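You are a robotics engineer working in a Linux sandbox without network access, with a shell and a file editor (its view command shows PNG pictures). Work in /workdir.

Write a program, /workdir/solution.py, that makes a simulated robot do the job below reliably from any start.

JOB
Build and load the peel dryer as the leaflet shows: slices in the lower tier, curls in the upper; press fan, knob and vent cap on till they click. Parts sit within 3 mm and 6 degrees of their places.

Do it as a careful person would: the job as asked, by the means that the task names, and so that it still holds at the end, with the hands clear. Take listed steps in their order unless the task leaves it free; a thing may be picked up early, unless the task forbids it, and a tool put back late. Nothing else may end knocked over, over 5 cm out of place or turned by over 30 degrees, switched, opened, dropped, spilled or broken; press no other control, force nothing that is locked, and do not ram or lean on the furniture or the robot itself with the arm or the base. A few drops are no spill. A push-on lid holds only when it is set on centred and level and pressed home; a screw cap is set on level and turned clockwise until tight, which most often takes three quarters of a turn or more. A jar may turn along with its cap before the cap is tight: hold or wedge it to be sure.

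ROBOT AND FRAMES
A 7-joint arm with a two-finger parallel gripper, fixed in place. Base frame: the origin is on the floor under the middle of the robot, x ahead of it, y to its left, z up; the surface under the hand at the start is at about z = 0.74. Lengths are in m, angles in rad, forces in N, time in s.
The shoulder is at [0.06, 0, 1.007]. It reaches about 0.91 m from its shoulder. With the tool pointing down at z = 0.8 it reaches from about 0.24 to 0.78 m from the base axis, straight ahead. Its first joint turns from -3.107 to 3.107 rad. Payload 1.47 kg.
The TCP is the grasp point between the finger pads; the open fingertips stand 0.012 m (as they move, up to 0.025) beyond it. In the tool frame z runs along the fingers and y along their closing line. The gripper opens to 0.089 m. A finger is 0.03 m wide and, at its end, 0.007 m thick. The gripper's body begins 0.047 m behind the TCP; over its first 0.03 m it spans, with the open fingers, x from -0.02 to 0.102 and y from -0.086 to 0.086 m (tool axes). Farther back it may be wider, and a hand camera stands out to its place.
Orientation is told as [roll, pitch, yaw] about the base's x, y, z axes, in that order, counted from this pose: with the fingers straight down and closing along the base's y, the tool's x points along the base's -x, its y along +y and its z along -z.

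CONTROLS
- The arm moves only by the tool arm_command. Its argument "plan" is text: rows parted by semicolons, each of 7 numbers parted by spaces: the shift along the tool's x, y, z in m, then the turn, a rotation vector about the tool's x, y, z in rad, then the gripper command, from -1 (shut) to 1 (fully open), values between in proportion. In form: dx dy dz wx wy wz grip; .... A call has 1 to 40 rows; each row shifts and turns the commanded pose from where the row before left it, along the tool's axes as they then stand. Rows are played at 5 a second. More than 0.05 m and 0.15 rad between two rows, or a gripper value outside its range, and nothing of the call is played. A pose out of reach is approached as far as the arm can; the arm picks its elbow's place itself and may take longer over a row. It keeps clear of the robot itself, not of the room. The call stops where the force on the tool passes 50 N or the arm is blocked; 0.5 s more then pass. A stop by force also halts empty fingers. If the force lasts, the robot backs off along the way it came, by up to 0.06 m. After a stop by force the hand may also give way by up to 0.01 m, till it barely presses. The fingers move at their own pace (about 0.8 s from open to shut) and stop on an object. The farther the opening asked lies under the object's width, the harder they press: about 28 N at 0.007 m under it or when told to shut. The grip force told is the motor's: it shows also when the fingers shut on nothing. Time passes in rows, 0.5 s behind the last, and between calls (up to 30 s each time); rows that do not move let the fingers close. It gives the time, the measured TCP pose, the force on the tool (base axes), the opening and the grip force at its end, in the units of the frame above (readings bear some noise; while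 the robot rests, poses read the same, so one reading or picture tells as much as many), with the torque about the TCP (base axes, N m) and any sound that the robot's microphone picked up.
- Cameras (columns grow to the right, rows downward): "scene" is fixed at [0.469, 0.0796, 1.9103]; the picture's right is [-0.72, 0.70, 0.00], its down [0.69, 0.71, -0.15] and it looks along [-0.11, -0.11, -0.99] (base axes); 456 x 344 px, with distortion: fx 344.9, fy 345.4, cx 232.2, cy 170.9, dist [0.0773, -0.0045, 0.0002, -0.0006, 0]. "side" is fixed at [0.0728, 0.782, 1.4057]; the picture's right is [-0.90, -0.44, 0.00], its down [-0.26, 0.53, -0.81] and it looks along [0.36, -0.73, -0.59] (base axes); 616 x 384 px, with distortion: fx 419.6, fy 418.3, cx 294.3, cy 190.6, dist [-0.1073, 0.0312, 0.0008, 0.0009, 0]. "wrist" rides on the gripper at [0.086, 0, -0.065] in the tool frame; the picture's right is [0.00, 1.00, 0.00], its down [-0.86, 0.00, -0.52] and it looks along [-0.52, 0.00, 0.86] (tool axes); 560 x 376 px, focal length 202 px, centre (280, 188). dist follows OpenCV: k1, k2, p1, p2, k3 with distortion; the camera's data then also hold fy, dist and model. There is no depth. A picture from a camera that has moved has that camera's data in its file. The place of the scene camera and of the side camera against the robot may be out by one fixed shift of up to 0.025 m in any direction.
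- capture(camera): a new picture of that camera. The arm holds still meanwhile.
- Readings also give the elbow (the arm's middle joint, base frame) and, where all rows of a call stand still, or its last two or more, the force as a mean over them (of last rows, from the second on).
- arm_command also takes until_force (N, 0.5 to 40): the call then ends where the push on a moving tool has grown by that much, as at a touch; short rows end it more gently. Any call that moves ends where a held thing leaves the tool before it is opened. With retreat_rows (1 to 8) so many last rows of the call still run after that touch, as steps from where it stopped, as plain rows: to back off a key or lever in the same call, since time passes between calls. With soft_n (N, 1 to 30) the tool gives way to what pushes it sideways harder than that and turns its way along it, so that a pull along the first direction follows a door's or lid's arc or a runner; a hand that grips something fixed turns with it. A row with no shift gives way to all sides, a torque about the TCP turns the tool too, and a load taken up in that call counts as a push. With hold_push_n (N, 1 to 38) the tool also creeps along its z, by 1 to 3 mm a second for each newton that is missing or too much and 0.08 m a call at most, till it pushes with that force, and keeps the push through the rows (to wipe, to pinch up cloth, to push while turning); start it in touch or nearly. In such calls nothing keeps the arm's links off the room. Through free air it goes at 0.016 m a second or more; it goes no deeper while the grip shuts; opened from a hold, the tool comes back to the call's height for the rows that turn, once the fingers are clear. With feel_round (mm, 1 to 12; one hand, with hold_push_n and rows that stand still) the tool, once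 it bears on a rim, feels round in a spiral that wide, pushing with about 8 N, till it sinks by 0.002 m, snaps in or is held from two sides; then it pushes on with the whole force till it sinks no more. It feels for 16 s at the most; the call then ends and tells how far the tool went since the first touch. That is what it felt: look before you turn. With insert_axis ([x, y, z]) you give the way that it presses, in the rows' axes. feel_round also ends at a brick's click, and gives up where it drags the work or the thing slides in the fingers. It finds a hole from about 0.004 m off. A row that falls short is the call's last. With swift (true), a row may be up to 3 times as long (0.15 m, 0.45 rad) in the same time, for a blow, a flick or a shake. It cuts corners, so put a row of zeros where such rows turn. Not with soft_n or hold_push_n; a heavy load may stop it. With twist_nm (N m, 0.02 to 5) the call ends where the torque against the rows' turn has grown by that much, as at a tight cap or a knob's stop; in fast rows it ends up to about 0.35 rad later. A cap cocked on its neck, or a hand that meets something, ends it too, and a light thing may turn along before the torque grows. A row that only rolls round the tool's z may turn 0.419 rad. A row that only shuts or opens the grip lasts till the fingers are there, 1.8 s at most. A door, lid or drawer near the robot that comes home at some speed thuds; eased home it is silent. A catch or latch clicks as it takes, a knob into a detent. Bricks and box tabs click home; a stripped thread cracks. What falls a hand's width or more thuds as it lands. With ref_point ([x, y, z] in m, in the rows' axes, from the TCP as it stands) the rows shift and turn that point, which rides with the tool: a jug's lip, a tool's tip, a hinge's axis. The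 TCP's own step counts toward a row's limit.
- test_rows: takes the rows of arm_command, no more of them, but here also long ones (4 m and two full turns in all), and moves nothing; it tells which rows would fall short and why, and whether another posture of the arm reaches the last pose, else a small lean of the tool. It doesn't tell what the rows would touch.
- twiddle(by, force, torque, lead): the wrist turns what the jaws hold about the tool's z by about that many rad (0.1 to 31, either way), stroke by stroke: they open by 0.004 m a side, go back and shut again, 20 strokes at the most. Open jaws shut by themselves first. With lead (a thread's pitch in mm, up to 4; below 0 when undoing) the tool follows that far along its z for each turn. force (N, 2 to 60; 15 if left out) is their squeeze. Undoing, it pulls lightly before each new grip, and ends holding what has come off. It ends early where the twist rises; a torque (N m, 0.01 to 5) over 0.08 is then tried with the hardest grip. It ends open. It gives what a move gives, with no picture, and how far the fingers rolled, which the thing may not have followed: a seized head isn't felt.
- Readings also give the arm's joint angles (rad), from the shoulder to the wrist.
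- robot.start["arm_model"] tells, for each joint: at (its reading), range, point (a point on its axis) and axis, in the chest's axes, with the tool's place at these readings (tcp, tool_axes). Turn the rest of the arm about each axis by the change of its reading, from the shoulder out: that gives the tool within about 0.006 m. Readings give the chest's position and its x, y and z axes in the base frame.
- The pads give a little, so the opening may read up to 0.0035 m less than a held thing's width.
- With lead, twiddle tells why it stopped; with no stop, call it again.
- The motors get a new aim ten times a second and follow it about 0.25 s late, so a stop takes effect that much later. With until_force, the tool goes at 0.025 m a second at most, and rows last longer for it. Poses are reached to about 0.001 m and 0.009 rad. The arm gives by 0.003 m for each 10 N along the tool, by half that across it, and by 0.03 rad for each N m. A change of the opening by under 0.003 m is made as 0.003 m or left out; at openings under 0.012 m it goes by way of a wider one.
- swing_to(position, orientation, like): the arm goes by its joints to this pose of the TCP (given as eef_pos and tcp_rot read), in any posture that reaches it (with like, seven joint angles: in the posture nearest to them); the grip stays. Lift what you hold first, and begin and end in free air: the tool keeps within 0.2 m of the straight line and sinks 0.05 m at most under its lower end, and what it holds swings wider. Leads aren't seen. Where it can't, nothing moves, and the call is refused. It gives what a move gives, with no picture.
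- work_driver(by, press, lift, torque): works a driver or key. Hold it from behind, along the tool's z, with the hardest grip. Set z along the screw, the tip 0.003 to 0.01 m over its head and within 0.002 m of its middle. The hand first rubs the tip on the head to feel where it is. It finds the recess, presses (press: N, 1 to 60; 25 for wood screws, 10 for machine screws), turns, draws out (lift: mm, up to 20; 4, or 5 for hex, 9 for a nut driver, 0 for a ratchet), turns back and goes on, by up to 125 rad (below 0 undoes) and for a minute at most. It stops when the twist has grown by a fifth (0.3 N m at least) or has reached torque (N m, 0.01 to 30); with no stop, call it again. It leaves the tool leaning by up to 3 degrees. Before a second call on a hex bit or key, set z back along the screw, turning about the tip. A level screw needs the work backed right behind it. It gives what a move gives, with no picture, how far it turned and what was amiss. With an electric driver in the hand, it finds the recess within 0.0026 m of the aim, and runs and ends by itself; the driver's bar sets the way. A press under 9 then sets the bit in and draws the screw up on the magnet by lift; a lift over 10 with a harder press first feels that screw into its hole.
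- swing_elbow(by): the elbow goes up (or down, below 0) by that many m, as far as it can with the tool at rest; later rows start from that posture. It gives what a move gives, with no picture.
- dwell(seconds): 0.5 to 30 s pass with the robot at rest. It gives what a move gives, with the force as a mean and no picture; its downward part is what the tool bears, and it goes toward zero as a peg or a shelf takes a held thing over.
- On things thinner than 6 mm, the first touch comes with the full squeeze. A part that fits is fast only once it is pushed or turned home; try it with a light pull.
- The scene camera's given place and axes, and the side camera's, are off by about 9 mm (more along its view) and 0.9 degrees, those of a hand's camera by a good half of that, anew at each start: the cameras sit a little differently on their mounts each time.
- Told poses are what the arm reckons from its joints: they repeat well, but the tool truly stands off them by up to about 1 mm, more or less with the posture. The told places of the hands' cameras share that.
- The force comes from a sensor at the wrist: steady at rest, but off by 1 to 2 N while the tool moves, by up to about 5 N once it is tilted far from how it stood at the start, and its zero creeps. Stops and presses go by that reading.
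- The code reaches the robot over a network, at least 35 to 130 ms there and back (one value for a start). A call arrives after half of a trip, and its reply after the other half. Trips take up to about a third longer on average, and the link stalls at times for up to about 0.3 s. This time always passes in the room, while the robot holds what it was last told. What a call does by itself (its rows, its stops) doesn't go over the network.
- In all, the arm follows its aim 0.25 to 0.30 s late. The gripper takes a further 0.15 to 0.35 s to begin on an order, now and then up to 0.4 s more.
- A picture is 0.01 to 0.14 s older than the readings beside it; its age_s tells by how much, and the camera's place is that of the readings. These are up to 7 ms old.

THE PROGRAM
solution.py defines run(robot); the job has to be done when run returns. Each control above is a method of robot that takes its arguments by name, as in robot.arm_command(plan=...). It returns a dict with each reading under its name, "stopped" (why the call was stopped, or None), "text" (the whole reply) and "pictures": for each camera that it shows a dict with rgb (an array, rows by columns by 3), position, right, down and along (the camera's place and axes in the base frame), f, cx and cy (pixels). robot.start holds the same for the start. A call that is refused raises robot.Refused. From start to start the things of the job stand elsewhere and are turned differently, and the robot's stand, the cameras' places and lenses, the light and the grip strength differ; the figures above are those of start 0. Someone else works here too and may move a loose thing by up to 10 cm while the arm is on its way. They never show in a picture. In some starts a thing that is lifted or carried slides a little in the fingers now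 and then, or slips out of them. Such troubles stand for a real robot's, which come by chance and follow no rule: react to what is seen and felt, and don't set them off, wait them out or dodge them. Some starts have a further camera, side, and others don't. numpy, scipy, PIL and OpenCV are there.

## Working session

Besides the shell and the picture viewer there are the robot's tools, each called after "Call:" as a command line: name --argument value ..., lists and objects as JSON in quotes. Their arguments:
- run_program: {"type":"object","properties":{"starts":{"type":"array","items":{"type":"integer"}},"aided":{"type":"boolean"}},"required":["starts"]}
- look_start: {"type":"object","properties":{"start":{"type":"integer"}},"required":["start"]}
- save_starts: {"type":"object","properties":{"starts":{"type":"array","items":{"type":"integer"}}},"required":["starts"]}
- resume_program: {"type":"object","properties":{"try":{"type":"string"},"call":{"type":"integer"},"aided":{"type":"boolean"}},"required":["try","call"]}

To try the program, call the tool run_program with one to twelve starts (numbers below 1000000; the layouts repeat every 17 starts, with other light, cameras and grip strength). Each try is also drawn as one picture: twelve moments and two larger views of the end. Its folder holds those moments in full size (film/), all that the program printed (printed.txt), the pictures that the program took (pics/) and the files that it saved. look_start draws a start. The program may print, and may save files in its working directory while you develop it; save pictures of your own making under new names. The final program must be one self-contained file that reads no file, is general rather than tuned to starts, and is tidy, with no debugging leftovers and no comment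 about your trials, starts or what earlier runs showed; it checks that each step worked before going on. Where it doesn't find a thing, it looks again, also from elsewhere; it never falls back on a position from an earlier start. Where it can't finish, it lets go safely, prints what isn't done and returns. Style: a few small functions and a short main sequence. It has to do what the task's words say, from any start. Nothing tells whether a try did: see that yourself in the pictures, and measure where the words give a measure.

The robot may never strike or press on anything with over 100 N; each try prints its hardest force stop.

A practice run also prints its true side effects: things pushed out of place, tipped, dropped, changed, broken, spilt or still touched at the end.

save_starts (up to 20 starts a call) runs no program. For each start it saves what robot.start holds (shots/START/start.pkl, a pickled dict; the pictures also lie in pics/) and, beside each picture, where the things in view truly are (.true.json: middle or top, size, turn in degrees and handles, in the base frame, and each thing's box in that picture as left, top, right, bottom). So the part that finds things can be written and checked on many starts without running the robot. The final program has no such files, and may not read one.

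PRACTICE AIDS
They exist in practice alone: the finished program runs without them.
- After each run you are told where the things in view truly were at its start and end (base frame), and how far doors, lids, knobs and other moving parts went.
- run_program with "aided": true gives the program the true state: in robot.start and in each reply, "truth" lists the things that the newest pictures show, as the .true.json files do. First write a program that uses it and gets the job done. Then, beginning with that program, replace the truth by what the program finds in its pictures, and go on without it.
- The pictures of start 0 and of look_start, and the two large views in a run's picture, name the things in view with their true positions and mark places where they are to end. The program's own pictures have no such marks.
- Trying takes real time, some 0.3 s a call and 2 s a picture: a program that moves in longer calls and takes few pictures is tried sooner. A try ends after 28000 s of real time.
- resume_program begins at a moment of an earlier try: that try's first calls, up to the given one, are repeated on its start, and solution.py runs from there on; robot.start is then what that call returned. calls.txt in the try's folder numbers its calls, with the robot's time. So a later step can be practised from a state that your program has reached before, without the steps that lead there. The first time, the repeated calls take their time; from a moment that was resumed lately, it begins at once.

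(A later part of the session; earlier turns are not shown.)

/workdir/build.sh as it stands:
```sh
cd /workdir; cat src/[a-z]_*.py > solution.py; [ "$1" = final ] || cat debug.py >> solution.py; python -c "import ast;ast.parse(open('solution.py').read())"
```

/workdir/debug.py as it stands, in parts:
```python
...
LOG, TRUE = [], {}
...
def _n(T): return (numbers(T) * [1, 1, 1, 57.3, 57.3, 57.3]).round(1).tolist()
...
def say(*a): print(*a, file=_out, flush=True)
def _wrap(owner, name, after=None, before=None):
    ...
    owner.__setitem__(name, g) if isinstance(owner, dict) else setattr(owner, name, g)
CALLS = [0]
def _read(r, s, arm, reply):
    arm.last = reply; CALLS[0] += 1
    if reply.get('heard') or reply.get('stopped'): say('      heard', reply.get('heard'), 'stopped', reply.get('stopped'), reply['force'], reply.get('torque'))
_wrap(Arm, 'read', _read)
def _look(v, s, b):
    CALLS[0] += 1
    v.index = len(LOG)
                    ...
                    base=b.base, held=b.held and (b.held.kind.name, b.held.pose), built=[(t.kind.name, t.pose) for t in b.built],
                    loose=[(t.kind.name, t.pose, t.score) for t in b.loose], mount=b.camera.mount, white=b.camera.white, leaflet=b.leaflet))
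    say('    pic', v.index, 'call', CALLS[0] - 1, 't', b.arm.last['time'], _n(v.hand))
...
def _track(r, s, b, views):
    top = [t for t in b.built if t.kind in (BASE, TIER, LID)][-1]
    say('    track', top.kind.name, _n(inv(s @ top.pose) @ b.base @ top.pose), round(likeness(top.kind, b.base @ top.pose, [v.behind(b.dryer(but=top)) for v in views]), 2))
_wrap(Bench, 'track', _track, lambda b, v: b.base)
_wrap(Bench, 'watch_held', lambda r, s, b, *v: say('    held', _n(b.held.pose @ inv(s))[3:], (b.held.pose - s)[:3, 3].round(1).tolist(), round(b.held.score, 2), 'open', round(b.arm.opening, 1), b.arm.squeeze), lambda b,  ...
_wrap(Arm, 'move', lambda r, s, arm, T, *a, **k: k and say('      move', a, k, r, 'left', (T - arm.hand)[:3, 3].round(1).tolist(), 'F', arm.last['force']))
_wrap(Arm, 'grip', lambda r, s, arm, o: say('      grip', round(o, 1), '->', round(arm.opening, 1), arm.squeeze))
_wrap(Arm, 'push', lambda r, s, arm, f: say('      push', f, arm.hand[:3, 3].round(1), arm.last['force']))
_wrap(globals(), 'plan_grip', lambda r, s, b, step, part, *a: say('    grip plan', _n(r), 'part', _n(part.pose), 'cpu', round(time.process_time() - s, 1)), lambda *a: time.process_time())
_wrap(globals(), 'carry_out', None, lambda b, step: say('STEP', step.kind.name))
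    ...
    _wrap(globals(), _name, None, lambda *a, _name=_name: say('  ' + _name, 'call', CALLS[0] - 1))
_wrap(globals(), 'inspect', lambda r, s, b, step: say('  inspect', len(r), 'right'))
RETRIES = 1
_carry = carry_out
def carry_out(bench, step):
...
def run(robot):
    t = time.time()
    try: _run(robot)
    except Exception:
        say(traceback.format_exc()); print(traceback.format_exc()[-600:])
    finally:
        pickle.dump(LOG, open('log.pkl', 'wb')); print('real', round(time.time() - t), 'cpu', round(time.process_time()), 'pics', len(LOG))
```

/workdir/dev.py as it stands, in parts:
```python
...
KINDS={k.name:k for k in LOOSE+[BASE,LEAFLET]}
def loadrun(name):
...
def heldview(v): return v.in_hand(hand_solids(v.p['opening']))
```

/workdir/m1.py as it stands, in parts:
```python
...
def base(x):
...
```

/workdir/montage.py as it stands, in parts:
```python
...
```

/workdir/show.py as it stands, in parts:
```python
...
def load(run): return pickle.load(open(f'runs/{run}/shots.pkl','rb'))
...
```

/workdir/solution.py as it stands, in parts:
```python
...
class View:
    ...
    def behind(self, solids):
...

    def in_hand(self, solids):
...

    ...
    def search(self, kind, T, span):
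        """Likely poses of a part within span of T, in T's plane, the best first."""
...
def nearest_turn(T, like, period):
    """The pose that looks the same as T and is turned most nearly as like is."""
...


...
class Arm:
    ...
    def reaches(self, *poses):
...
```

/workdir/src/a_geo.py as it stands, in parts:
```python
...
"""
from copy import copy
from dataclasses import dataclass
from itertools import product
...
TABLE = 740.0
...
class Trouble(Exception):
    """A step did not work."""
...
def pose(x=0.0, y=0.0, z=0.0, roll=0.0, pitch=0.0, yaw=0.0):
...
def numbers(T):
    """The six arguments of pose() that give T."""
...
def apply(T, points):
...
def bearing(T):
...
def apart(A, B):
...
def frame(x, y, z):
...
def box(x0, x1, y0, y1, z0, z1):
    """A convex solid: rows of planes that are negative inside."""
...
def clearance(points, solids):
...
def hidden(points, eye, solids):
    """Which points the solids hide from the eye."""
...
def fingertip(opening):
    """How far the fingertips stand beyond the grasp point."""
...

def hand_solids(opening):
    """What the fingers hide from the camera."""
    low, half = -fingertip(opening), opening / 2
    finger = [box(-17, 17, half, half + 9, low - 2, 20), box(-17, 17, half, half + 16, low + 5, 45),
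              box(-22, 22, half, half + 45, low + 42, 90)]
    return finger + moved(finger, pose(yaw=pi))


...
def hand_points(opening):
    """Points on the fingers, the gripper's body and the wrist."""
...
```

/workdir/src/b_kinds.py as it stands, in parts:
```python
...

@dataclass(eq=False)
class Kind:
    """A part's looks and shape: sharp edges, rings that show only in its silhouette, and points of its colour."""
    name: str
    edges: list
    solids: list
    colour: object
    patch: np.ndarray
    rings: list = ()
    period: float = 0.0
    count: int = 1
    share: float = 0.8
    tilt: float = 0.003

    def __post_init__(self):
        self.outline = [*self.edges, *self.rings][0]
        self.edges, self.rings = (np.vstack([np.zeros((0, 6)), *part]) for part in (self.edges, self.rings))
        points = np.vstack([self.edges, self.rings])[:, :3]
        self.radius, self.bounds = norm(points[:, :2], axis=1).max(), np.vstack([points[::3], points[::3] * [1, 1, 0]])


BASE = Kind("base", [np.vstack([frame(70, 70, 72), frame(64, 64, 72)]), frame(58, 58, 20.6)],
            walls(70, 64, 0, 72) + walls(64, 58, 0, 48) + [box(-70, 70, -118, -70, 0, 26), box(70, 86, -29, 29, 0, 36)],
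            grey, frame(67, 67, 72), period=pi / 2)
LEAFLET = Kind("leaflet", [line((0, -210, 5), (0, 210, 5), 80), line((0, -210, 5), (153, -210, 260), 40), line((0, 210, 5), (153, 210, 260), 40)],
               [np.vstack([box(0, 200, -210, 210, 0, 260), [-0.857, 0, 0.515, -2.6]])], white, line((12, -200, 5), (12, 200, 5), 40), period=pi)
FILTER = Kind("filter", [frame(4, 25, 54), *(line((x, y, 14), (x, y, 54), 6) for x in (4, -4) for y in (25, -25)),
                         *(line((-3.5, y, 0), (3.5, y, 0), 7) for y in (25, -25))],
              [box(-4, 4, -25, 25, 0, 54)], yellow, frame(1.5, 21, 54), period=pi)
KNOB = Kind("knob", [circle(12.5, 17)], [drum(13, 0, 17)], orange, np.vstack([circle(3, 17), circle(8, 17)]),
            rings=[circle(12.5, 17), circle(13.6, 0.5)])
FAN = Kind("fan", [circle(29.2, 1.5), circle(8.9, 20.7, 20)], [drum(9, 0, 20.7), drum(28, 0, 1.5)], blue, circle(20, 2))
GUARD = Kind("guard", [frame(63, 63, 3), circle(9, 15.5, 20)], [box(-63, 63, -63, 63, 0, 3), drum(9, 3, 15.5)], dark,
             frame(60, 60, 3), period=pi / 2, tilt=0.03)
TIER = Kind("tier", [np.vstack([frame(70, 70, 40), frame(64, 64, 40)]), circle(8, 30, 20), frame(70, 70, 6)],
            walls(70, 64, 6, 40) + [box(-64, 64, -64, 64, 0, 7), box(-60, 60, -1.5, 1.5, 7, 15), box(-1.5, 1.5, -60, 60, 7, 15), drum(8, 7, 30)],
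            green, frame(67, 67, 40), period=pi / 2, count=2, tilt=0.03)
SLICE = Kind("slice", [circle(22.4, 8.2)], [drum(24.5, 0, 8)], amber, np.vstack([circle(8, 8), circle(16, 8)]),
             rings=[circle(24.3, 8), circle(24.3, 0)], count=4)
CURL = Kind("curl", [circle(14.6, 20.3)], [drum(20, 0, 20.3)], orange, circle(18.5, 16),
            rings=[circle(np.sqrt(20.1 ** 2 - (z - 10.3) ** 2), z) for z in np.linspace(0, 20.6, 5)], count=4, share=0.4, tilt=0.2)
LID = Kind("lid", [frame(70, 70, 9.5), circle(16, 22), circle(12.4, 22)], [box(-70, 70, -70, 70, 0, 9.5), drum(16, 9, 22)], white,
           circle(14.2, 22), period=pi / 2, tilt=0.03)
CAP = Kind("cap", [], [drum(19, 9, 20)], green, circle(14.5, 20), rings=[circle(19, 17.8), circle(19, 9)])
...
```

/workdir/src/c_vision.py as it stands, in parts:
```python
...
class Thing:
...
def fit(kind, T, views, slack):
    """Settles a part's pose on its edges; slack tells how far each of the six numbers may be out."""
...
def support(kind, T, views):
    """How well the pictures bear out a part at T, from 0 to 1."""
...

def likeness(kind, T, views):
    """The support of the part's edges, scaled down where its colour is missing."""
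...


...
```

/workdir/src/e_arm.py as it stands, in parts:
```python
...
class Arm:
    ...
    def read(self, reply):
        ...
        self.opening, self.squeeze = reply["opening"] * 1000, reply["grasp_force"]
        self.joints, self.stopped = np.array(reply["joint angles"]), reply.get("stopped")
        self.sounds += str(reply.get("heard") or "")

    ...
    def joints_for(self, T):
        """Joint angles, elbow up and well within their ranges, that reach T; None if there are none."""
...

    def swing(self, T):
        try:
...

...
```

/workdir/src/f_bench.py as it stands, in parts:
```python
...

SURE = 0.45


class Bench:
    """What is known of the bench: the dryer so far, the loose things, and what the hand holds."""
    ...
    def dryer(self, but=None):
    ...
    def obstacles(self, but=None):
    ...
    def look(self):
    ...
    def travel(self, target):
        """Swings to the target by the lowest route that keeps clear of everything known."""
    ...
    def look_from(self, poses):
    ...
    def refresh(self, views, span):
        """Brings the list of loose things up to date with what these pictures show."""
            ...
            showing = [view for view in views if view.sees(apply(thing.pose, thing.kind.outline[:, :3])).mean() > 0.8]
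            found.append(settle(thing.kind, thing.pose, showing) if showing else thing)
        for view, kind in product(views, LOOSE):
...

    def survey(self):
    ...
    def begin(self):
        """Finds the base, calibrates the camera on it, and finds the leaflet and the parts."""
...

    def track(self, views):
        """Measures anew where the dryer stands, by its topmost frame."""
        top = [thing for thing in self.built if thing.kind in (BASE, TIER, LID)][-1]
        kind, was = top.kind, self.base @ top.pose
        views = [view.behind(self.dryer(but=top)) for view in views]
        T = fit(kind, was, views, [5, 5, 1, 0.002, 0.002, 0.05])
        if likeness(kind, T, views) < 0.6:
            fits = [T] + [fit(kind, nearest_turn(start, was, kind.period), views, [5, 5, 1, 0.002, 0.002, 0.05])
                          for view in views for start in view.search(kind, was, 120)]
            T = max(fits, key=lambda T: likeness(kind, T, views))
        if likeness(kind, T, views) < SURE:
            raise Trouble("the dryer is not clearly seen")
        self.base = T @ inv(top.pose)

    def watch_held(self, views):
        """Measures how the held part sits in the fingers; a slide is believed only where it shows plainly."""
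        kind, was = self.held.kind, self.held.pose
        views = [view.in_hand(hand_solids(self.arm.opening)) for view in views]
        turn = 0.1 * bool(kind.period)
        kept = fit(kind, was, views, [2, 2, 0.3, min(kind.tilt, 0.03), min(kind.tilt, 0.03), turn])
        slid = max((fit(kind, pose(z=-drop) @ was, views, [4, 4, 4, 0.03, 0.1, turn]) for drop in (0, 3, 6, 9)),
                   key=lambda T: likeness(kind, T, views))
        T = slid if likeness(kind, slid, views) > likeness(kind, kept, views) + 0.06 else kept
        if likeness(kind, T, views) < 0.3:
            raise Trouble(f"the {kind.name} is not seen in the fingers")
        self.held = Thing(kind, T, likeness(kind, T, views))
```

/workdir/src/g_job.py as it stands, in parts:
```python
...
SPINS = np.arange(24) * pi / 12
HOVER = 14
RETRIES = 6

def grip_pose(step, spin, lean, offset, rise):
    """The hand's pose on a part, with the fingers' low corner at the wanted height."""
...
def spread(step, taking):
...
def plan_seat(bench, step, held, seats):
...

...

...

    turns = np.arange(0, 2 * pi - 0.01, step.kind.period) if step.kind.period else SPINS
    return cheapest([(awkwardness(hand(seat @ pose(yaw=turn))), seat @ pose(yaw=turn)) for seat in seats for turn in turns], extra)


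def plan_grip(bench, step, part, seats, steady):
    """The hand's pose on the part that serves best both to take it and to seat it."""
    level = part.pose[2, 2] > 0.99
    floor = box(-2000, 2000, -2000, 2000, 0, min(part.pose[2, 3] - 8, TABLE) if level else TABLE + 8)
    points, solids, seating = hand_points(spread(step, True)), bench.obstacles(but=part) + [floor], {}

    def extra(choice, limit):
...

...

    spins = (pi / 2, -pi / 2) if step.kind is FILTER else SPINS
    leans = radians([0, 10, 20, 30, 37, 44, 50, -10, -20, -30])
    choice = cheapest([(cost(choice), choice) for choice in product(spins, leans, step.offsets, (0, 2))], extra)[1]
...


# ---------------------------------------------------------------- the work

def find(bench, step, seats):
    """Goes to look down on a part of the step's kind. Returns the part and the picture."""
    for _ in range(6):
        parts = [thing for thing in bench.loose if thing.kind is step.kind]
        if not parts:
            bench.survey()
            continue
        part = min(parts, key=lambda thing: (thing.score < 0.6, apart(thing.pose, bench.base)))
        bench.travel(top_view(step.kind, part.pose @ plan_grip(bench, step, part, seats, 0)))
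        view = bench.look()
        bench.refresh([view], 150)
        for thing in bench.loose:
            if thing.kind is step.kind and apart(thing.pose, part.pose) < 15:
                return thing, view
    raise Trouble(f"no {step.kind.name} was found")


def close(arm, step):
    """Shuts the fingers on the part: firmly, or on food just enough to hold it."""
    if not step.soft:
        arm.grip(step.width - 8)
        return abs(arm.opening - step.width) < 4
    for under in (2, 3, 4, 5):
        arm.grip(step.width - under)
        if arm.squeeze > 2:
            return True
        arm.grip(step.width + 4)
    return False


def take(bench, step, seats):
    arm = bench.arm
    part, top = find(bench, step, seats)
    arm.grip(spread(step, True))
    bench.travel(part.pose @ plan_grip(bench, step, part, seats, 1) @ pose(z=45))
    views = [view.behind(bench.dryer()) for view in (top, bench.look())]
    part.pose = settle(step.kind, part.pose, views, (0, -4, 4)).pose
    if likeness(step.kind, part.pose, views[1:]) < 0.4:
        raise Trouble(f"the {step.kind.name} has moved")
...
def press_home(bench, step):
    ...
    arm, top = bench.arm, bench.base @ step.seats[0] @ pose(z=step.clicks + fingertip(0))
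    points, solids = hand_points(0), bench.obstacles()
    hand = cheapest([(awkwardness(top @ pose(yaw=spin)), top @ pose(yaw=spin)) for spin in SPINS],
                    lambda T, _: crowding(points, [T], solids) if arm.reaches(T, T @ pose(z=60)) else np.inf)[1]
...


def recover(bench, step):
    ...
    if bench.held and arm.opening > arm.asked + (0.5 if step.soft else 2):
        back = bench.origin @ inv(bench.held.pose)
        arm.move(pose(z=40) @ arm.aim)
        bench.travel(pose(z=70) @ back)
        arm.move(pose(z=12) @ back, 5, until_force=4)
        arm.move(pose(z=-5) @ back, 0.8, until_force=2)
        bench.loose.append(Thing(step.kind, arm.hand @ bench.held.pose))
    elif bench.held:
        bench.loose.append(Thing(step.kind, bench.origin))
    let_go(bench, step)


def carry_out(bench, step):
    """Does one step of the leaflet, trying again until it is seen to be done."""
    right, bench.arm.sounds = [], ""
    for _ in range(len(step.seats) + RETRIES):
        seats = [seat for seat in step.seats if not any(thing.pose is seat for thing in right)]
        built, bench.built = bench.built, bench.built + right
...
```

```bash
cd /workdir; cp -r src old/src_v1; python - <<'EOF'
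import re
def sub(f,a,b,n=1):
    s=open(f).read(); assert a in s,(f,a); open(f,'w').write(s.replace(a,b) if n==0 else s.replace(a,b,n))
sub('src/a_geo.py','- 30\n\n\n\n\ndef hand_solids','- 30\n\n\ndef hand_solids')
f='src/b_kinds.py'
sub(f,'''    """A part's looks and shape: sharp edges, rings that show only in its silhouette, and points of its colour."""''',
'''    """A part's looks and shape.

    rings: show only in its silhouette. patch: points of its colour, of which this share must show it.
    period: the turn after which it looks the same, 0 if it is round. tilt: the least tilt that a fit can tell.
    """''')
sub(f,'tilt: float = 0.003','tilt: float = 0.14')
sub(f,'''np.vstack([points[::3], points[::3] * [1, 1, 0]])
''','''np.vstack([points[::3], points[::3] * [1, 1, 0]])
        self.turns = [pose(yaw=yaw) for yaw in np.arange(0, 2 * pi - 0.01, self.period or pi / 12)]
''')
sub(f,'share=0.4, tilt=0.2)','share=0.4, tilt=0.23)')
s=open(f).read(); s=s[:s.index('@dataclass\nclass Step')]
s+='''@dataclass
class Step:
    """How a part is gripped and where it goes.

    width: across the grip. tips: height of the fingertips on the part. seats: places in the base's frame.
    entry: how far above its seat the part first meets the dryer. fall: how far above its seat it is let go.
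    way: the stages by which it is rocked into its opening. offsets: shifts of the fingers across the part.
    top: where it is pressed home. clicks: whether it clicks then. soft: whether it is food.
    """
    kind: Kind
    width: float
    tips: float
    seats: list
    entry: float
    fall: float = 0.0
    way: list = ()
    offsets: tuple = (0,)
    top: tuple = ()
    clicks: bool = False
    soft: bool = False


def quarters(z):
    return [pose(x, y, z) for x in (31, -31) for y in (31, -31)]


def rocked(x, y, stages):
    """Poses that lead a part's corner (x, y) in first, from its shift (dx, dy, dz) and the part's tilt in degrees."""
    return [pose(x + dx, y + dy, dz, -radians(roll), radians(pitch)) @ pose(-x, -y) for dx, dy, dz, roll, pitch in stages]


INTO_POCKET = rocked(4, 25, [(-2, -3, 4, 5, 9), (-2, -3, -1.8, 5, 9), (0.8, -3, -2, 5, 9), (0.8, -3, -3, 5, 0),
                             (0.3, 0, -3, 5, 0), (0.3, 0, -3, 0, 0)])
INTO_FRAME = rocked(63, 63, [(-3, -3, 5, 4, 4), (-3, -3, -3, 4, 4), (1.3, 1.3, -3, 4, 4), (1.2, 1.2, -3.5, 0, 0), (0, 0, -3.5, 0, 0)])

STEPS = [Step(FILTER, 8, 45, [pose(78.7, 0, 6)], 32, fall=22, way=INTO_POCKET, top=(9.6, 0, 54)),
         Step(KNOB, 27, 5, [pose(38, -97, 27)], 9, top=(0, 0, 17), clicks=True),
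         Step(FAN, 18, 12, [pose(z=24.5)], 9.5, top=(0, 0, 21), clicks=True),
         Step(GUARD, 18, 5, [pose(z=48)], 24, way=INTO_FRAME),
         Step(TIER, 16, 17.5, [pose(z=66)], 6, way=INTO_FRAME),
         Step(SLICE, 49, 2.5, quarters(73), 8, fall=7, offsets=(11, -11), soft=True),
         Step(TIER, 16, 17.5, [pose(z=100)], 6, way=INTO_FRAME),
         Step(CURL, 39.5, 6.5, quarters(107), 8, fall=3, offsets=(7, -7), soft=True),
         Step(LID, 32, 12, [pose(z=134)], 6, way=INTO_FRAME),
         Step(CAP, 38, 11, [pose(z=148)], 8, top=(0, 0, 20), clicks=True)]
'''
open(f,'w').write(s)

f='src/c_vision.py'
s=open(f).read(); s=s[:s.index('def likeness')]
s+='''def likeness(kind, T, views, trust=0.0):
    """The support of the part's edges, scaled down as far as trust where its colour is missing."""
    tints = np.concatenate([view.tints(kind.colour, apply(T, kind.patch[:, :3])) for view in views])
    return support(kind, T, views) * min(1.0, trust + tints.sum() / (kind.share * max(len(tints), 1)))


def settle(kind, T, views, heights=(0,), trust=0.0):
    """The best fit near T: level, tried from several heights along the line of sight, or else plainly tilted."""
    def fitted(start, tilt):
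        return fit(kind, start, views, [6, 6, 6 if len(views) > 1 else 1, tilt, tilt, 0.1 * bool(kind.period)])

    ray, level = (views[0].hand @ views[0].camera.mount - T)[:3, 3], pose(*apply(T, [0, 0, 10]), yaw=numbers(T)[5])
    fits = [fitted(pose(*ray * height / ray[2]) @ level @ pose(z=-10), 0.002) for height in heights]
    rocked = [level @ pose(roll=0.4 * np.cos(a), pitch=0.4 * np.sin(a)) @ pose(z=-10) for a in np.arange(0 if kind.period else 6) * pi / 3]
    fits += [F for F in (fitted(start, kind.tilt) for start in [T, *rocked]) if F[2, 2] < np.cos(kind.tilt)]
    things = [Thing(kind, F, likeness(kind, F, views, trust)) for F in fits]
    return max(things, key=lambda thing: thing.score - 0.03 * (thing.pose[2, 2] < np.cos(kind.tilt)))
'''
open(f,'w').write(s)

f='src/e_arm.py'
sub(f,'''        self.joints, self.stopped = np.array(reply["joint angles"]), reply.get("stopped")
''','''        self.joints, self.force, self.stopped = np.array(reply["joint angles"]), np.array(reply["force"]), reply.get("stopped") or ""
''')
s=open(f).read(); s=s[:s.index('    def swing')]
s+='''    def holds(self):
        return self.squeeze > 1 and self.opening > 3

    def slid(self):
        """Whether the last call ended because the held part stirred in the fingers, though they still have it."""
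        if "left the tool" in self.stopped and not self.holds():
            raise Trouble("the part slipped out of the fingers")
        return "left the tool" in self.stopped

    def swing(self, T):
        for _ in range(5):
            try:
                self.read(self.robot.swing_to(position=(T[:3, 3] / 1000).tolist(), orientation=numbers(T)[3:].tolist(),
                                              like=self.joints_for(T).tolist()))
            except self.robot.Refused as refusal:
                raise Trouble("the arm cannot swing there") from refusal
            self.aim = self.hand if self.stopped else T
            if not self.slid():
                break
        if self.stopped:
            raise Trouble(f"a swing was stopped: {self.stopped}")

    def play(self, rows, **options):
        grip = self.asked / 44.5 - 1
        self.read(self.robot.arm_command(plan="; ".join(" ".join(f"{x:.6f}" for x in (*row, grip)) for row in rows), **options))
        if self.stopped:
            self.aim = self.hand

    def move(self, T, pace=12, **options):
        """Goes straight to T, pace mm a row. Returns whether it got there unhindered."""
        for _ in range(5):
            change = inv(self.aim) @ T
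            shift, turn = change[:3, 3], Rotation.from_matrix(change[:3, :3]).as_rotvec()
            count = int(np.clip(np.ceil(max(norm(shift) / pace, norm(turn) / min(0.05, pace / 80))), 1, 40))
            self.play([np.r_[Rotation.from_rotvec(-turn * k / count).apply(shift) / 1000, turn] * np.tile(self.TOOL, 2) / count
                       for k in range(count)], **options)
            if not self.slid():
                break
        if not self.stopped:
            self.aim = pose(*0.25 * (self.hand - T)[:3, 3]) @ T
        return not self.stopped

    def grip(self, opening):
        self.asked = float(np.clip(opening, 0, 89))
        self.play(np.zeros((3, 6)))

    def feel_round(self):
        """Pushes down lightly and circles until the held part sinks."""
        self.play(np.zeros((3, 6)), hold_push_n=9, feel_round=4, insert_axis=(self.hand[2, :3] * -self.TOOL).tolist())
        self.aim = self.hand
'''
open(f,'w').write(s)
EOF
cat > t.py <<'EOF'
from dev import *
# in-hand fits on logged pictures: z-fixed fit shift and support
for run in ('014_start0','014_start1','014_start4','014_start8'):
    V,L=loadrun(run); out={}
    for i,p in enumerate(L):
        if p['held'] and not (i and L[i-1]['held']):
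            k=KINDS[p['held'][0]]; was=p['held'][1]; v=[heldview(V[i])]
            T=fit(k,was,v,[2,2,0.1,.002,.002,.1*bool(k.period)])
            out.setdefault(k.name,[]).append(f"{i}:{(T-was)[0,3]:.1f},{(T-was)[1,3]:.1f},s{support(k,T,v):.2f}")
    print(run)
    for k,o in out.items(): print('  ',k,' '.join(o))
EOF
python t.py
```

```text
014_start0
   filter 12:0.1,0.3,s0.65 33:0.2,0.0,s0.56
   knob 39:-0.0,-0.2,s0.61 43:0.2,-0.4,s0.62
   fan 47:-0.4,-0.2,s0.37
   guard 55:-0.4,-0.3,s0.62
   tier 62:-0.3,-0.6,s0.68 97:-0.1,0.3,s0.62
   slice 73:-0.0,0.3,s0.83 79:0.1,0.2,s0.74 85:0.3,1.1,s0.81 91:-0.2,-0.2,s0.71
   curl 104:-0.3,0.2,s0.69 110:0.3,0.3,s0.67 116:0.5,0.6,s0.66 122:-0.2,-0.1,s0.61
   lid 156:0.1,0.4,s0.53 161:-0.5,0.4,s0.56
014_start1
   filter 12:0.7,0.4,s0.64 18:0.6,0.2,s0.63
   knob 24:-0.4,0.6,s0.39
   fan 32:-0.1,-0.8,s0.42 53:-0.7,-0.6,s0.42
   guard 70:0.1,0.8,s0.67
   tier 77:-0.4,0.9,s0.69 112:-0.0,0.5,s0.70
   slice 86:-0.1,-0.7,s0.69 92:0.7,-0.2,s0.72 98:0.0,0.5,s0.65 104:0.7,0.6,s0.81
   curl 119:-1.1,-0.7,s0.49 125:-0.1,0.2,s0.68
   lid 138:-0.3,-0.1,s0.54
   cap 159:-0.8,0.1,s0.67
014_start4
   filter 12:0.4,0.4,s0.71 33:1.0,-0.1,s0.56
   knob 40:-1.7,-0.3,s0.51
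   fan 52:-0.5,0.8,s0.53
   guard 60:-0.2,0.4,s0.53
   tier 71:-0.2,0.0,s0.64 103:-0.1,0.7,s0.63
   slice 78:0.2,0.4,s0.76 83:0.8,0.2,s0.78 88:0.4,-0.1,s0.74 93:0.2,0.0,s0.77 98:0.0,0.4,s0.77
   curl 110:0.4,0.6,s0.71 116:-0.2,-0.1,s0.70 122:0.1,0.1,s0.66 128:0.4,0.4,s0.70
   lid 139:-0.5,0.1,s0.63
   cap 146:-0.5,-0.0,s0.61
014_start8
   filter 16:-0.1,-0.0,s0.68
   fan 41:-1.0,1.0,s0.40
   guard 50:-0.0,1.0,s0.48
   tier 57:0.8,1.1,s0.57 93:0.1,0.2,s0.65
   slice 69:0.3,1.1,s0.80 75:-0.0,0.7,s0.67 81:-0.1,0.0,s0.69 87:1.5,0.2,s0.77
   curl 118:0.5,0.3,s0.65 124:-0.1,0.7,s0.66 130:0.0,0.4,s0.64 136:-0.0,1.0,s0.66
   lid 144:-0.4,-0.0,s0.57 149:-0.0,0.3,s0.51
```

```bash
cd /workdir; python - <<'EOF'
def sub(f,a,b,n=1):
    s=open(f).read(); assert a in s,(f,a); open(f,'w').write(s.replace(a,b) if n==0 else s.replace(a,b,n))
sub('src/a_geo.py','from copy import copy\n','from contextlib import suppress\nfrom copy import copy\n')
f='src/b_kinds.py'
sub(f,'''(0.3, 0, -3, 5, 0), (0.3, 0, -3, 0, 0)])''','''(0.3, 0, -3, 5, 0), (0.3, 0, -3, 0, 0), (0.2, 0, -4.2, 0, 0)])''')
sub(f,'(1.2, 1.2, -3.5, 0, 0), (0, 0, -3.5, 0, 0)','(1.2, 1.2, -3.6, 0, 0), (0, 0, -4.2, 0, 0)')
f='src/f_bench.py'
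sub(f,'SURE = 0.45\n','SURE = 0.45\nTRUST = 0.75\n')
sub(f,'settle(thing.kind, thing.pose, showing) if','settle(thing.kind, thing.pose, showing, trust=TRUST) if')
s=open(f).read(); s=s[:s.index('    def track')]
s+='''    def track(self, views):
        """Measures anew where the dryer stands, by its topmost frame."""
        top = [thing for thing in self.built if thing.kind in (BASE, TIER, LID)][-1]
        kind, was = top.kind, pose(*self.base[:2, 3], TABLE, yaw=numbers(self.base)[5]) @ top.pose
        views, slack = [view.behind(self.dryer(but=top)) for view in views], [5, 5, 0.7, 0.002, 0.002, 0.05]
        T = fit(kind, was, views, slack)
        if likeness(kind, T, views, TRUST) < 0.6:
            starts = [nearest_turn(start, was, kind.period) for view in views for start in view.search(kind, was, 120)]
            T = max([T] + [fit(kind, start, views, slack) for start in starts], key=lambda T: likeness(kind, T, views, TRUST))
        if likeness(kind, T, views, TRUST) < 0.4:
            raise Trouble("the dryer is not clearly seen")
        self.base = T @ inv(top.pose)

    def watch_held(self, view):
        """Measures how the held part sits in the fingers; a slide is believed only where it shows plainly."""
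        kind, was, views = self.held.kind, self.held.pose, [view.in_hand(hand_solids(self.arm.opening))]
        if not self.arm.holds():
            raise Trouble(f"the {kind.name} is no longer in the fingers")
        if kind is FILTER:
            return
        turn, tilt = 0.1 * bool(kind.period), 0.02 if kind.radius > 50 else 0.002
        T = fit(kind, was, views, [2, 2, 0.1, tilt / 4, tilt, turn])
        slid = max((fit(kind, pose(z=-drop) @ was, views, [1.5, 1.5, 4, 0.06, 0.06, turn]) for drop in (0, 3, 6, 9)),
                   key=lambda T: support(kind, T, views))
        if apart(T, was) > 2 or support(kind, slid, views) > support(kind, T, views) + 0.15:
            T = slid
        elif kind.radius < 50:
            T = pose(0.7 * (was - T)[0, 3]) @ T
        self.held = Thing(kind, T, support(kind, T, views))
'''
s=s.replace('''        turn, tilt = 0.1 * bool(kind.period), 0.02 if kind.radius > 50 else 0.002
        T = fit(kind, was, views, [2, 2, 0.1, tilt / 4, tilt, turn])
''','''        turn, tilt = 0.1 * bool(kind.period), 0.01 if kind.radius > 50 else 0.002
        T = fit(kind, was, views, [2, 2, 0.1, tilt, tilt, turn])
''')
open(f,'w').write(s)

f='src/g_job.py'
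sub(f,'RETRIES = 6','RETRIES = 8')
sub(f,'''    turns = np.arange(0, 2 * pi - 0.01, step.kind.period) if step.kind.period else SPINS
    return cheapest([(awkwardness(hand(seat @ pose(yaw=turn))), seat @ pose(yaw=turn)) for seat in seats for turn in turns], extra)''',
'''    return cheapest([(awkwardness(hand(seat @ turn)), seat @ turn) for seat in seats for turn in step.kind.turns], extra)''')
sub(f,'''    level = part.pose[2, 2] > 0.99
    floor = box(-2000, 2000, -2000, 2000, 0, min(part.pose[2, 3] - 8, TABLE) if level else TABLE + 8)
    points, solids, seating = hand_points(spread(step, True)), bench.obstacles(but=part) + [floor], {}
''','''    floor = box(-2000, 2000, -2000, 2000, 0, TABLE - 8 * (part.pose[2, 2] > 0.99))
    points, solids, seating = hand_points(spread(step, True)), bench.obstacles(but=part) + [floor], {}
''')
s=open(f).read(); s=s[:s.index('# ---------------------------------------------------------------- the work')]
s+='''# ---------------------------------------------------------------- the work

def choose(bench, step, seats):
    """The nearest part of the step's kind that can be gripped, and its grip; None if there is none."""
    parts = [thing for thing in bench.loose if thing.kind is step.kind]
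    for part in sorted(parts, key=lambda thing: (thing.score < 0.6, apart(thing.pose, bench.base))):
        with suppress(Trouble):
            return part, plan_grip(bench, step, part, seats, 0)
    return None, None


def find(bench, step, seats):
    """Goes to look down on a part of the step's kind. Returns the part and the picture."""
    for _ in range(6):
        part, grip = choose(bench, step, seats)
        if part is None:
            bench.survey()
            continue
        bench.travel(top_view(step.kind, part.pose @ grip))
        view = bench.look()
        bench.refresh([view], 150)
        for thing in bench.loose:
            if thing.kind is step.kind and apart(thing.pose, part.pose) < 15:
                return thing, view
    raise Trouble(f"no {step.kind.name} was found that can be gripped")


def close(arm, step):
    """Shuts the fingers on the part: firmly, or on food just enough to hold it. Returns whether they have it."""
    if not step.soft:
        arm.grip(step.width - 8)
        return abs(arm.opening - step.width) < 4
    asked = step.width - 2.3
    for _ in range(5):
        arm.grip(asked)
        if arm.squeeze > 3:
            return True
        asked -= min((4.3 - arm.squeeze) / 2.2, 1)
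        arm.grip(step.width + 4)
    return False


def take(bench, step, seats):
    """Finds a part, measures it from two spots and lifts it."""
    arm = bench.arm
    part, top = find(bench, step, seats)
    arm.grip(spread(step, True))
    bench.travel(part.pose @ plan_grip(bench, step, part, seats, 1) @ pose(z=45))
    views = [view.behind(bench.dryer()) for view in (top, bench.look())]
    part.pose = settle(step.kind, part.pose, views, (0, -4, 4), TRUST).pose
    if support(step.kind, part.pose, views[1:]) < 0.35:
        raise Trouble(f"the {step.kind.name} has moved")
    hand = part.pose @ plan_grip(bench, step, part, seats, 3)
    bench.travel(hand @ pose(z=35))
    if not arm.move(hand, 2.5, until_force=5):
        arm.move(arm.hand @ pose(z=1.5))
        if norm((arm.hand - hand)[:3, 3]) > 6:
            raise Trouble(f"the fingers met something on the way to the {step.kind.name}")
    if not close(arm, step):
        raise Trouble(f"the fingers missed the {step.kind.name}")
    bench.loose.remove(part)
    bench.held, bench.origin = Thing(step.kind, inv(arm.hand) @ part.pose), part.pose
    if not (arm.move(pose(z=25) @ arm.aim, 5) and arm.move(pose(z=max(TABLE + 60 - part.pose[2, 3], 35)) @ arm.aim)):
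        raise Trouble(f"the {step.kind.name} did not lift")


def let_go(bench, step):
    arm = bench.arm
    arm.grip(max(spread(step, False), arm.opening + 4))
    bench.held = None
    arm.move(arm.aim @ pose(z=25), 5)
    arm.move(pose(z=40) @ arm.aim)


def standoff(kind, error):
    """How far above their places the points of a part are, given its pose in its seat's frame."""
    return apply(error, kind.bounds)[:, 2] - kind.bounds[:, 2]


def lower(bench, step, seat, attempt):
    """Leads the held part down into its seat, a little differently at each attempt. Returns whether it went in."""
    arm, kind, place, rest = bench.arm, step.kind, bench.base @ seat, bench.arm.force[2]
    nudge = pose(*0.6 * np.sqrt(attempt) * np.array([np.cos(2.4 * attempt), np.sin(2.4 * attempt)]))
    corner = nearest_turn(pose(), inv(seat) if kind is FILTER else inv(bench.held.pose) @ pose(yaw=pi / 4 + pi * attempt), kind.period)
    goal = step.fall if step.soft else step.fall - 4

    def move(shift, pace, force):
        return arm.move(place @ nudge @ shift @ inv(bench.held.pose), pace, until_force=force)

    def height():
        if kind.radius > 50:
            bench.watch_held(bench.look())
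        return standoff(kind, inv(place) @ arm.hand @ bench.held.pose).max()

    if step.way:
        passed = all(move(pose(z=step.entry) @ corner @ stage @ inv(corner), 1, 12) for stage in step.way)
        if not passed or arm.force[2] > rest + 7 or height() > step.entry - 1:
            return False
    else:
        move(pose(z=step.entry + 3), 2, 3)
    move(pose(z=goal), 0.6, 3)
    if step.clicks and height() > step.entry - 3:
        arm.feel_round()
    if height() > (step.fall + 2.5 if step.soft else step.entry - 2):
        return False
    if step.top and "snap" not in arm.sounds:
        arm.move(pose(z=goal - height()) @ arm.aim, 0.8, until_force=16)
        arm.move(arm.hand)
    return True


def seat_part(bench, step, seats):
    """Carries the held part to a seat, sets it in and lets go."""
    arm = bench.arm

    def hand(height):
        return bench.base @ seat @ pose(z=height) @ inv(bench.held.pose)

    for _ in range(3):
        seat, was = plan_seat(bench, step, bench.held.pose, seats)[1], bench.base
        if seat is None:
            raise Trouble(f"the {step.kind.name} cannot be seated as it is held")
        bench.travel(seat_view(hand(step.fall)))
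        above = bench.look()
        bench.watch_held(above)
        bench.track([above])
        if apart(was, bench.base) < 10:
            break
    for attempt in range(6):
        arm.move(hand(step.entry + HOVER), 5, until_force=4)
        near = bench.look()
        bench.watch_held(near)
        bench.track([near] if attempt else [above, near])
        if lower(bench, step, seat, attempt):
            return let_go(bench, step)
        arm.move(pose(z=step.entry + 4 - standoff(step.kind, inv(bench.base @ seat) @ arm.hand @ bench.held.pose).min()) @ arm.aim, 4)
    raise Trouble(f"the {step.kind.name} does not go in")


def press_home(bench, step):
    """Presses on the part's top with shut fingers, harder by stages. Returns whether it went home."""
    arm, top = bench.arm, bench.base @ step.seats[0] @ pose(*step.top) @ pose(z=fingertip(0))
    if "snap" in arm.sounds:
        return True
    points, solids = hand_points(0), bench.obstacles()
    hand = cheapest([(awkwardness(top @ turn), top @ turn) for turn in step.kind.turns],
                    lambda T, _: crowding(points, [T], solids) if arm.reaches(T, T @ pose(z=70)) else np.inf)[1]
    if hand is None:
        raise Trouble(f"the {step.kind.name} cannot be reached to press it")
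    arm.grip(0)
    bench.travel(hand @ pose(z=70))
    arm.move(hand @ pose(z=step.entry + 2), 5, until_force=5)
    rest, touched = arm.force, not arm.move(hand @ pose(z=-4), 0.8, until_force=4)
    target, lowest = arm.hand, 1 if step.clicks else -0.5
    while touched and "snap" not in arm.sounds and (arm.force - rest)[2] < 37 and (hand - target)[2, 3] < 18:
        if not step.clicks and (arm.hand - hand)[2, 3] < 0:
            break
        target = pose(*0.1 * (arm.force - rest)[:2], -1.5) @ target
        touched = arm.move(target, 0.75)
    home = "snap" in arm.sounds if step.clicks else touched and abs(arm.hand - hand)[2, 3] < 2
    arm.move(hand @ pose(z=70), 6)
    arm.grip(60)
    return home


def inspect(bench, step):
    """Looks the dryer over. Parts of the step that sit right count as built, others there as loose."""
    kind, middle = step.kind, np.mean(step.seats, axis=0)
    bench.built = [thing for thing in bench.built if not any(thing.pose is seat for seat in step.seats)]
    outline, solids = apply(bench.base @ middle, kind.outline[:, :3]), bench.dryer()

    def spots(turn):
        above = pose(*(bench.base @ middle)[:3, 3], yaw=bearing(bench.base) + pi + turn)
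        return [above @ pose(50, 0, 150, pitch=0.2), above @ pose(-35, 0, 120, pitch=0.2)]

    def cost(turn, _):
        eye = (spots(turn)[1] @ bench.camera.mount)[:3, 3]
        return 4 * hidden(outline, eye, solids).mean() if bench.arm.reaches(*spots(turn)) else np.inf

    views = bench.look_from(spots(cheapest([(abs(turn), turn) for turn in np.arange(-4, 4) * pi / 4], cost)[1] or 0))
    if not views:
        raise Trouble("the dryer cannot be looked over")
    if kind not in (TIER, LID):
        bench.track(views)
    views, found = [view.behind(bench.dryer()) for view in views], []
    starts = [bench.base @ seat for seat in step.seats] + views[0].search(kind, bench.base @ middle, 75)
    for thing in sorted((settle(kind, T, views, np.arange(0, step.entry + 3, 4), TRUST) for T in starts), key=lambda thing: -thing.score):
        if thing.score > SURE and all(apart(thing.pose, other.pose) > kind.radius for other in found):
            found.append(thing)
    bench.loose = [thing for thing in bench.loose if thing.kind is not kind or apart(thing.pose, bench.base @ middle) > 75]
    for thing in found:
        seat = min(step.seats, key=lambda seat: apart(bench.base @ seat, thing.pose))
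        error = inv(bench.base @ seat) @ thing.pose
        say('    found', kind.name, _n(error), round(thing.score, 2))
        if apart(error, pose()) < (2.2 if kind is CURL else 8) and np.abs(standoff(kind, error)).max() < (step.entry if step.top else 4):
            bench.built.append(Thing(kind, seat))
        else:
            bench.loose.append(thing)


def recover(bench, step):
    """Sets down what the hand holds where it came from, and takes the hand clear."""
    arm = bench.arm
    if bench.held:
        bench.loose.append(Thing(step.kind, bench.origin))
        back = bench.origin @ inv(bench.held.pose)
        with suppress(Trouble):
            if arm.holds():
                arm.move(pose(z=40) @ arm.aim)
                bench.loose.pop()
                bench.travel(pose(z=70) @ back)
                bench.loose.append(Thing(step.kind, bench.origin))
        with suppress(Trouble):
            if arm.holds() and arm.move(pose(z=(back - arm.aim)[2, 3] + 12) @ arm.aim, 5, until_force=4):
                arm.move(pose(z=-17) @ arm.aim, 0.8, until_force=3)
    let_go(bench, step)


def carry_out(bench, step):
    """Does one step of the leaflet, trying again until it is seen, felt or heard to be done."""
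    def free():
        return [seat for seat in step.seats if not any(thing.pose is seat for thing in bench.built)]

    bench.arm.sounds = ""
    for _ in range(len(step.seats) + RETRIES):
        try:
            if free():
                take(bench, step, free())
                seat_part(bench, step, free())
            if step.top and press_home(bench, step):
                return bench.built.append(Thing(step.kind, step.seats[0]))
        except Trouble as trouble:
            print(f"Trying again: {trouble}.")
            recover(bench, step)
        inspect(bench, step)
        if not free() and not step.top:
            return None
    raise Trouble(f"the {step.kind.name} could not be fitted")


def run(robot):
    bench, left = Bench(robot), list(STEPS)
    try:
        bench.begin()
        while left:
            carry_out(bench, left[0])
            left.pop(0)
        print("The dryer is built and loaded.")
    except (Trouble, robot.Refused) as trouble:
        print(f"Stopped: {trouble}. Not done: {', '.join(step.kind.name for step in left)}.")
'''
s=s.replace('''    target, lowest = arm.hand, 1 if step.clicks else -0.5
''','''    target = arm.hand
''')
s=s.replace('''        bench.loose.append(Thing(step.kind, bench.origin))
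        back = bench.origin @ inv(bench.held.pose)
        with suppress(Trouble):
            if arm.holds():
                arm.move(pose(z=40) @ arm.aim)
                bench.loose.pop()
                bench.travel(pose(z=70) @ back)
                bench.loose.append(Thing(step.kind, bench.origin))
''','''        back = bench.origin @ inv(bench.held.pose)
        with suppress(Trouble):
            if arm.holds():
                arm.move(pose(z=40) @ arm.aim)
                bench.travel(pose(z=70) @ back)
''').replace('''                arm.move(pose(z=-17) @ arm.aim, 0.8, until_force=3)
''','''                arm.move(pose(z=-17) @ arm.aim, 0.8, until_force=3)
        bench.loose.append(Thing(step.kind, bench.origin))
''').replace("    points, solids = hand_points(0), bench.obstacles()\n    hand = cheapest","    bench.built = [thing for thing in bench.built if thing.kind is not step.kind]\n    points, solids = hand_points(0), bench.obstacles()\n    hand = cheapest")
open(f,'w').write(s)

f='debug.py'
sub(f,"_wrap(Arm, 'push', lambda r, s, arm, f: say('      push', f, arm.hand[:3, 3].round(1), arm.last['force']))\n","_wrap(Arm, 'feel_round', lambda r, s, arm: say('      feel', (arm.hand - s)[:3, 3].round(1)), lambda arm: arm.hand)\n_wrap(globals(), 'press_home', lambda r, s, b, step: say('  pressed', r, b.arm.sounds, 'max', max(FORCES, default=0)), lambda *a: FORCES.clear())\n_wrap(globals(), 'lower', lambda r, s, b, step, seat, k: say('    lower', k, r, _n(inv(b.base @ seat) @ b.arm.hand @ b.held.pose)))\n")
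sub(f,"CALLS = [0]\n","CALLS, FORCES = [0], []\n")
sub(f,"arm.last = reply; CALLS[0] += 1\n","arm.last = reply; CALLS[0] += 1; FORCES.append(reply['force'][2])\n")
sub(f,"leaflet=b.leaflet))","leaflet=b.leaflet,\n                    asked=b.arm.asked, origin=b.origin, aim=b.arm.aim, truth=TRUE.get('last'), start={k: v for k, v in b.arm.robot.start.items() if k not in ('pictures', 'truth')}))")
sub(f,"def _look(v, s, b):\n","""def _truth(b, kind, T):
    names = {'air filter': FILTER, 'fan guard': GUARD, 'drying tier': TIER, 'mandarin slice': SLICE, 'peel curl': CURL, 'dryer lid': LID, 'fan': FAN, 'vent cap': CAP}
    mid = apply(T, [0, 0, kind.bounds[:, 2].max() / 2])
    d = [np.multiply(t['centre'], 1000) - mid for t in TRUE.get('last') or [] if names.get(t['name']) is kind and 'centre' in t]
    return (min(d, key=norm) @ b.arm.hand[:3, :3]).round(1).tolist() if d else ''
def _look(v, s, b):
""")
sub(f,"'open', round(b.arm.opening, 1), b.arm.squeeze)","'open', round(b.arm.opening, 1), b.arm.squeeze, 'true', _truth(b, b.held.kind, b.arm.hand @ b.held.pose))")
sub(f,"say('  inspect', len(r), 'right')","say('  inspect', sum(t.kind is step.kind for t in b.built), 'built')")
sub(f,"round(likeness(top.kind, b.base @ top.pose, [v.behind(b.dryer(but=top)) for v in views]), 2)","round(likeness(top.kind, b.base @ top.pose, [v.behind(b.dryer(but=top)) for v in views], TRUST), 2)")
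sub(f,"RETRIES = 1\n","RETRIES = 3\n")
sub(f,"    t = time.time()\n","""    t = time.time()
    capture = robot.capture
    class Spy:
        def __getattr__(s, n): return getattr(robot0, n)
        def capture(s, **k):
            r = capture(**k); TRUE['last'] = r.get('truth'); return r
    robot0, robot = robot, Spy()
""")
EOF
sed -i 's/_wrap(Arm, .move., lambda r, s, arm, T, \*a, \*\*k: k and say/_wrap(Arm, "move", lambda r, s, arm, T, *a, **k: (k or a == (0.75,)) and say/' debug.py
sh build.sh; wc -l solution.py; cat > t.py <<'EOF'
from dev import *
class R: pass
def bench_at(run,i):
    V,L=loadrun(run); p=L[i]; import re
    r=R(); r.start=p.get('start') or pickle.load(open(f"/workdir/shots/{re.search(r'start(\d+)',run).group(1)}/start.pkl",'rb'))
    b=Bench(r); b.camera.mount,b.camera.white,b.base,b.leaflet=p['mount'],p['white'],p['base'],p['leaflet']
    b.built=[Thing(KINDS[k],T) for k,T in p['built']]; b.loose=[Thing(KINDS[k],T,s) for k,T,s in p['loose']]; b.arm.hand=p['hand']
    return b,V,L
if __name__=='__main__':
    b,V,L=bench_at('014_start8',12)
    for t in b.loose: print(t.kind.name,numbers(t.pose)[:3].round(),round(np.hypot(t.pose[0,3]-60,t.pose[1,3])))
    knob=[t for t in b.loose if t.kind is KNOB][0]; step=STEPS[1]
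    b.loose=[t for t in b.loose if t.kind is not FILTER]
    for lean in (30,37,44,50,55):
        for spin in SPINS:
            T=knob.pose@grip_pose(step,spin,radians(lean),0,0)
            ok=[b.arm.reaches(x) for x in (T,pose(z=90)@T,top_view(KNOB,T))]
            if ok[0]: print(lean,round(np.degrees(spin)),ok,round(clearance(apply(T,hand_points(43)),b.obstacles(but=knob)),1),plan_seat(b,step,inv(grip_pose(step,0,radians(lean),0,0)),step.seats)[0])
EOF
python t.py
```

```text
1137 solution.py
slice [566. 161. 755.] 531
slice [679.  48. 755.] 621
slice [735.  -8. 755.] 675
slice [622. 105. 755.] 572
tier [451. 524. 747.] 653
tier [167. 581. 747.] 591
guard [279. 452. 747.] 502
filter [882. 134. 749.] 833
lid [311. 670. 746.] 716
knob [903. 209. 740.] 868
curl [672. 158. 748.] 632
curl [732. 189. 748.] 699
curl [639. 236. 749.] 625
curl [643. -13. 748.] 583
cap [796. 252. 749.] 778
fan [702. 291. 749.] 705
50 180 [True, True, True] 11.1 5.724191053365638
50 195 [True, True, True] 11.1 5.724191053365638
50 210 [True, True, True] 14.2 5.724191053365638
55 180 [True, True, True] 1.9 6.25378954181155
55 210 [True, True, True] 12.5 6.25378954181155
```

```bash
cd /workdir; python - <<'EOF'
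import pickle,numpy as np
s=pickle.load(open('shots/8/start.pkl','rb')); print(np.array(s['arm_model']['range']).round(2).tolist())
EOF
grep -n "0.68\|0\.6[0-9]" kin.py arm0.py | head; sed -i 's/leans = radians(\[0, 10, 20, 30, 37, 44, 50, -10, -20, -30\])/leans = radians([0, 10, 20, 30, 37, 44, 50, 56, -10, -20, -30])/' src/g_job.py; sh build.sh
```

```text
[[-3.05, 3.05], [-2.02, 2.06], [-3.05, 3.05], [-0.05, 3.16], [-3.05, 3.05], [-1.66, 3.11], [-3.05, 3.05]]
arm0.py:51:                return q if (q > low + 0.1).all() and (q < high - 0.1).all() and q[3] > 0.68 else None
```

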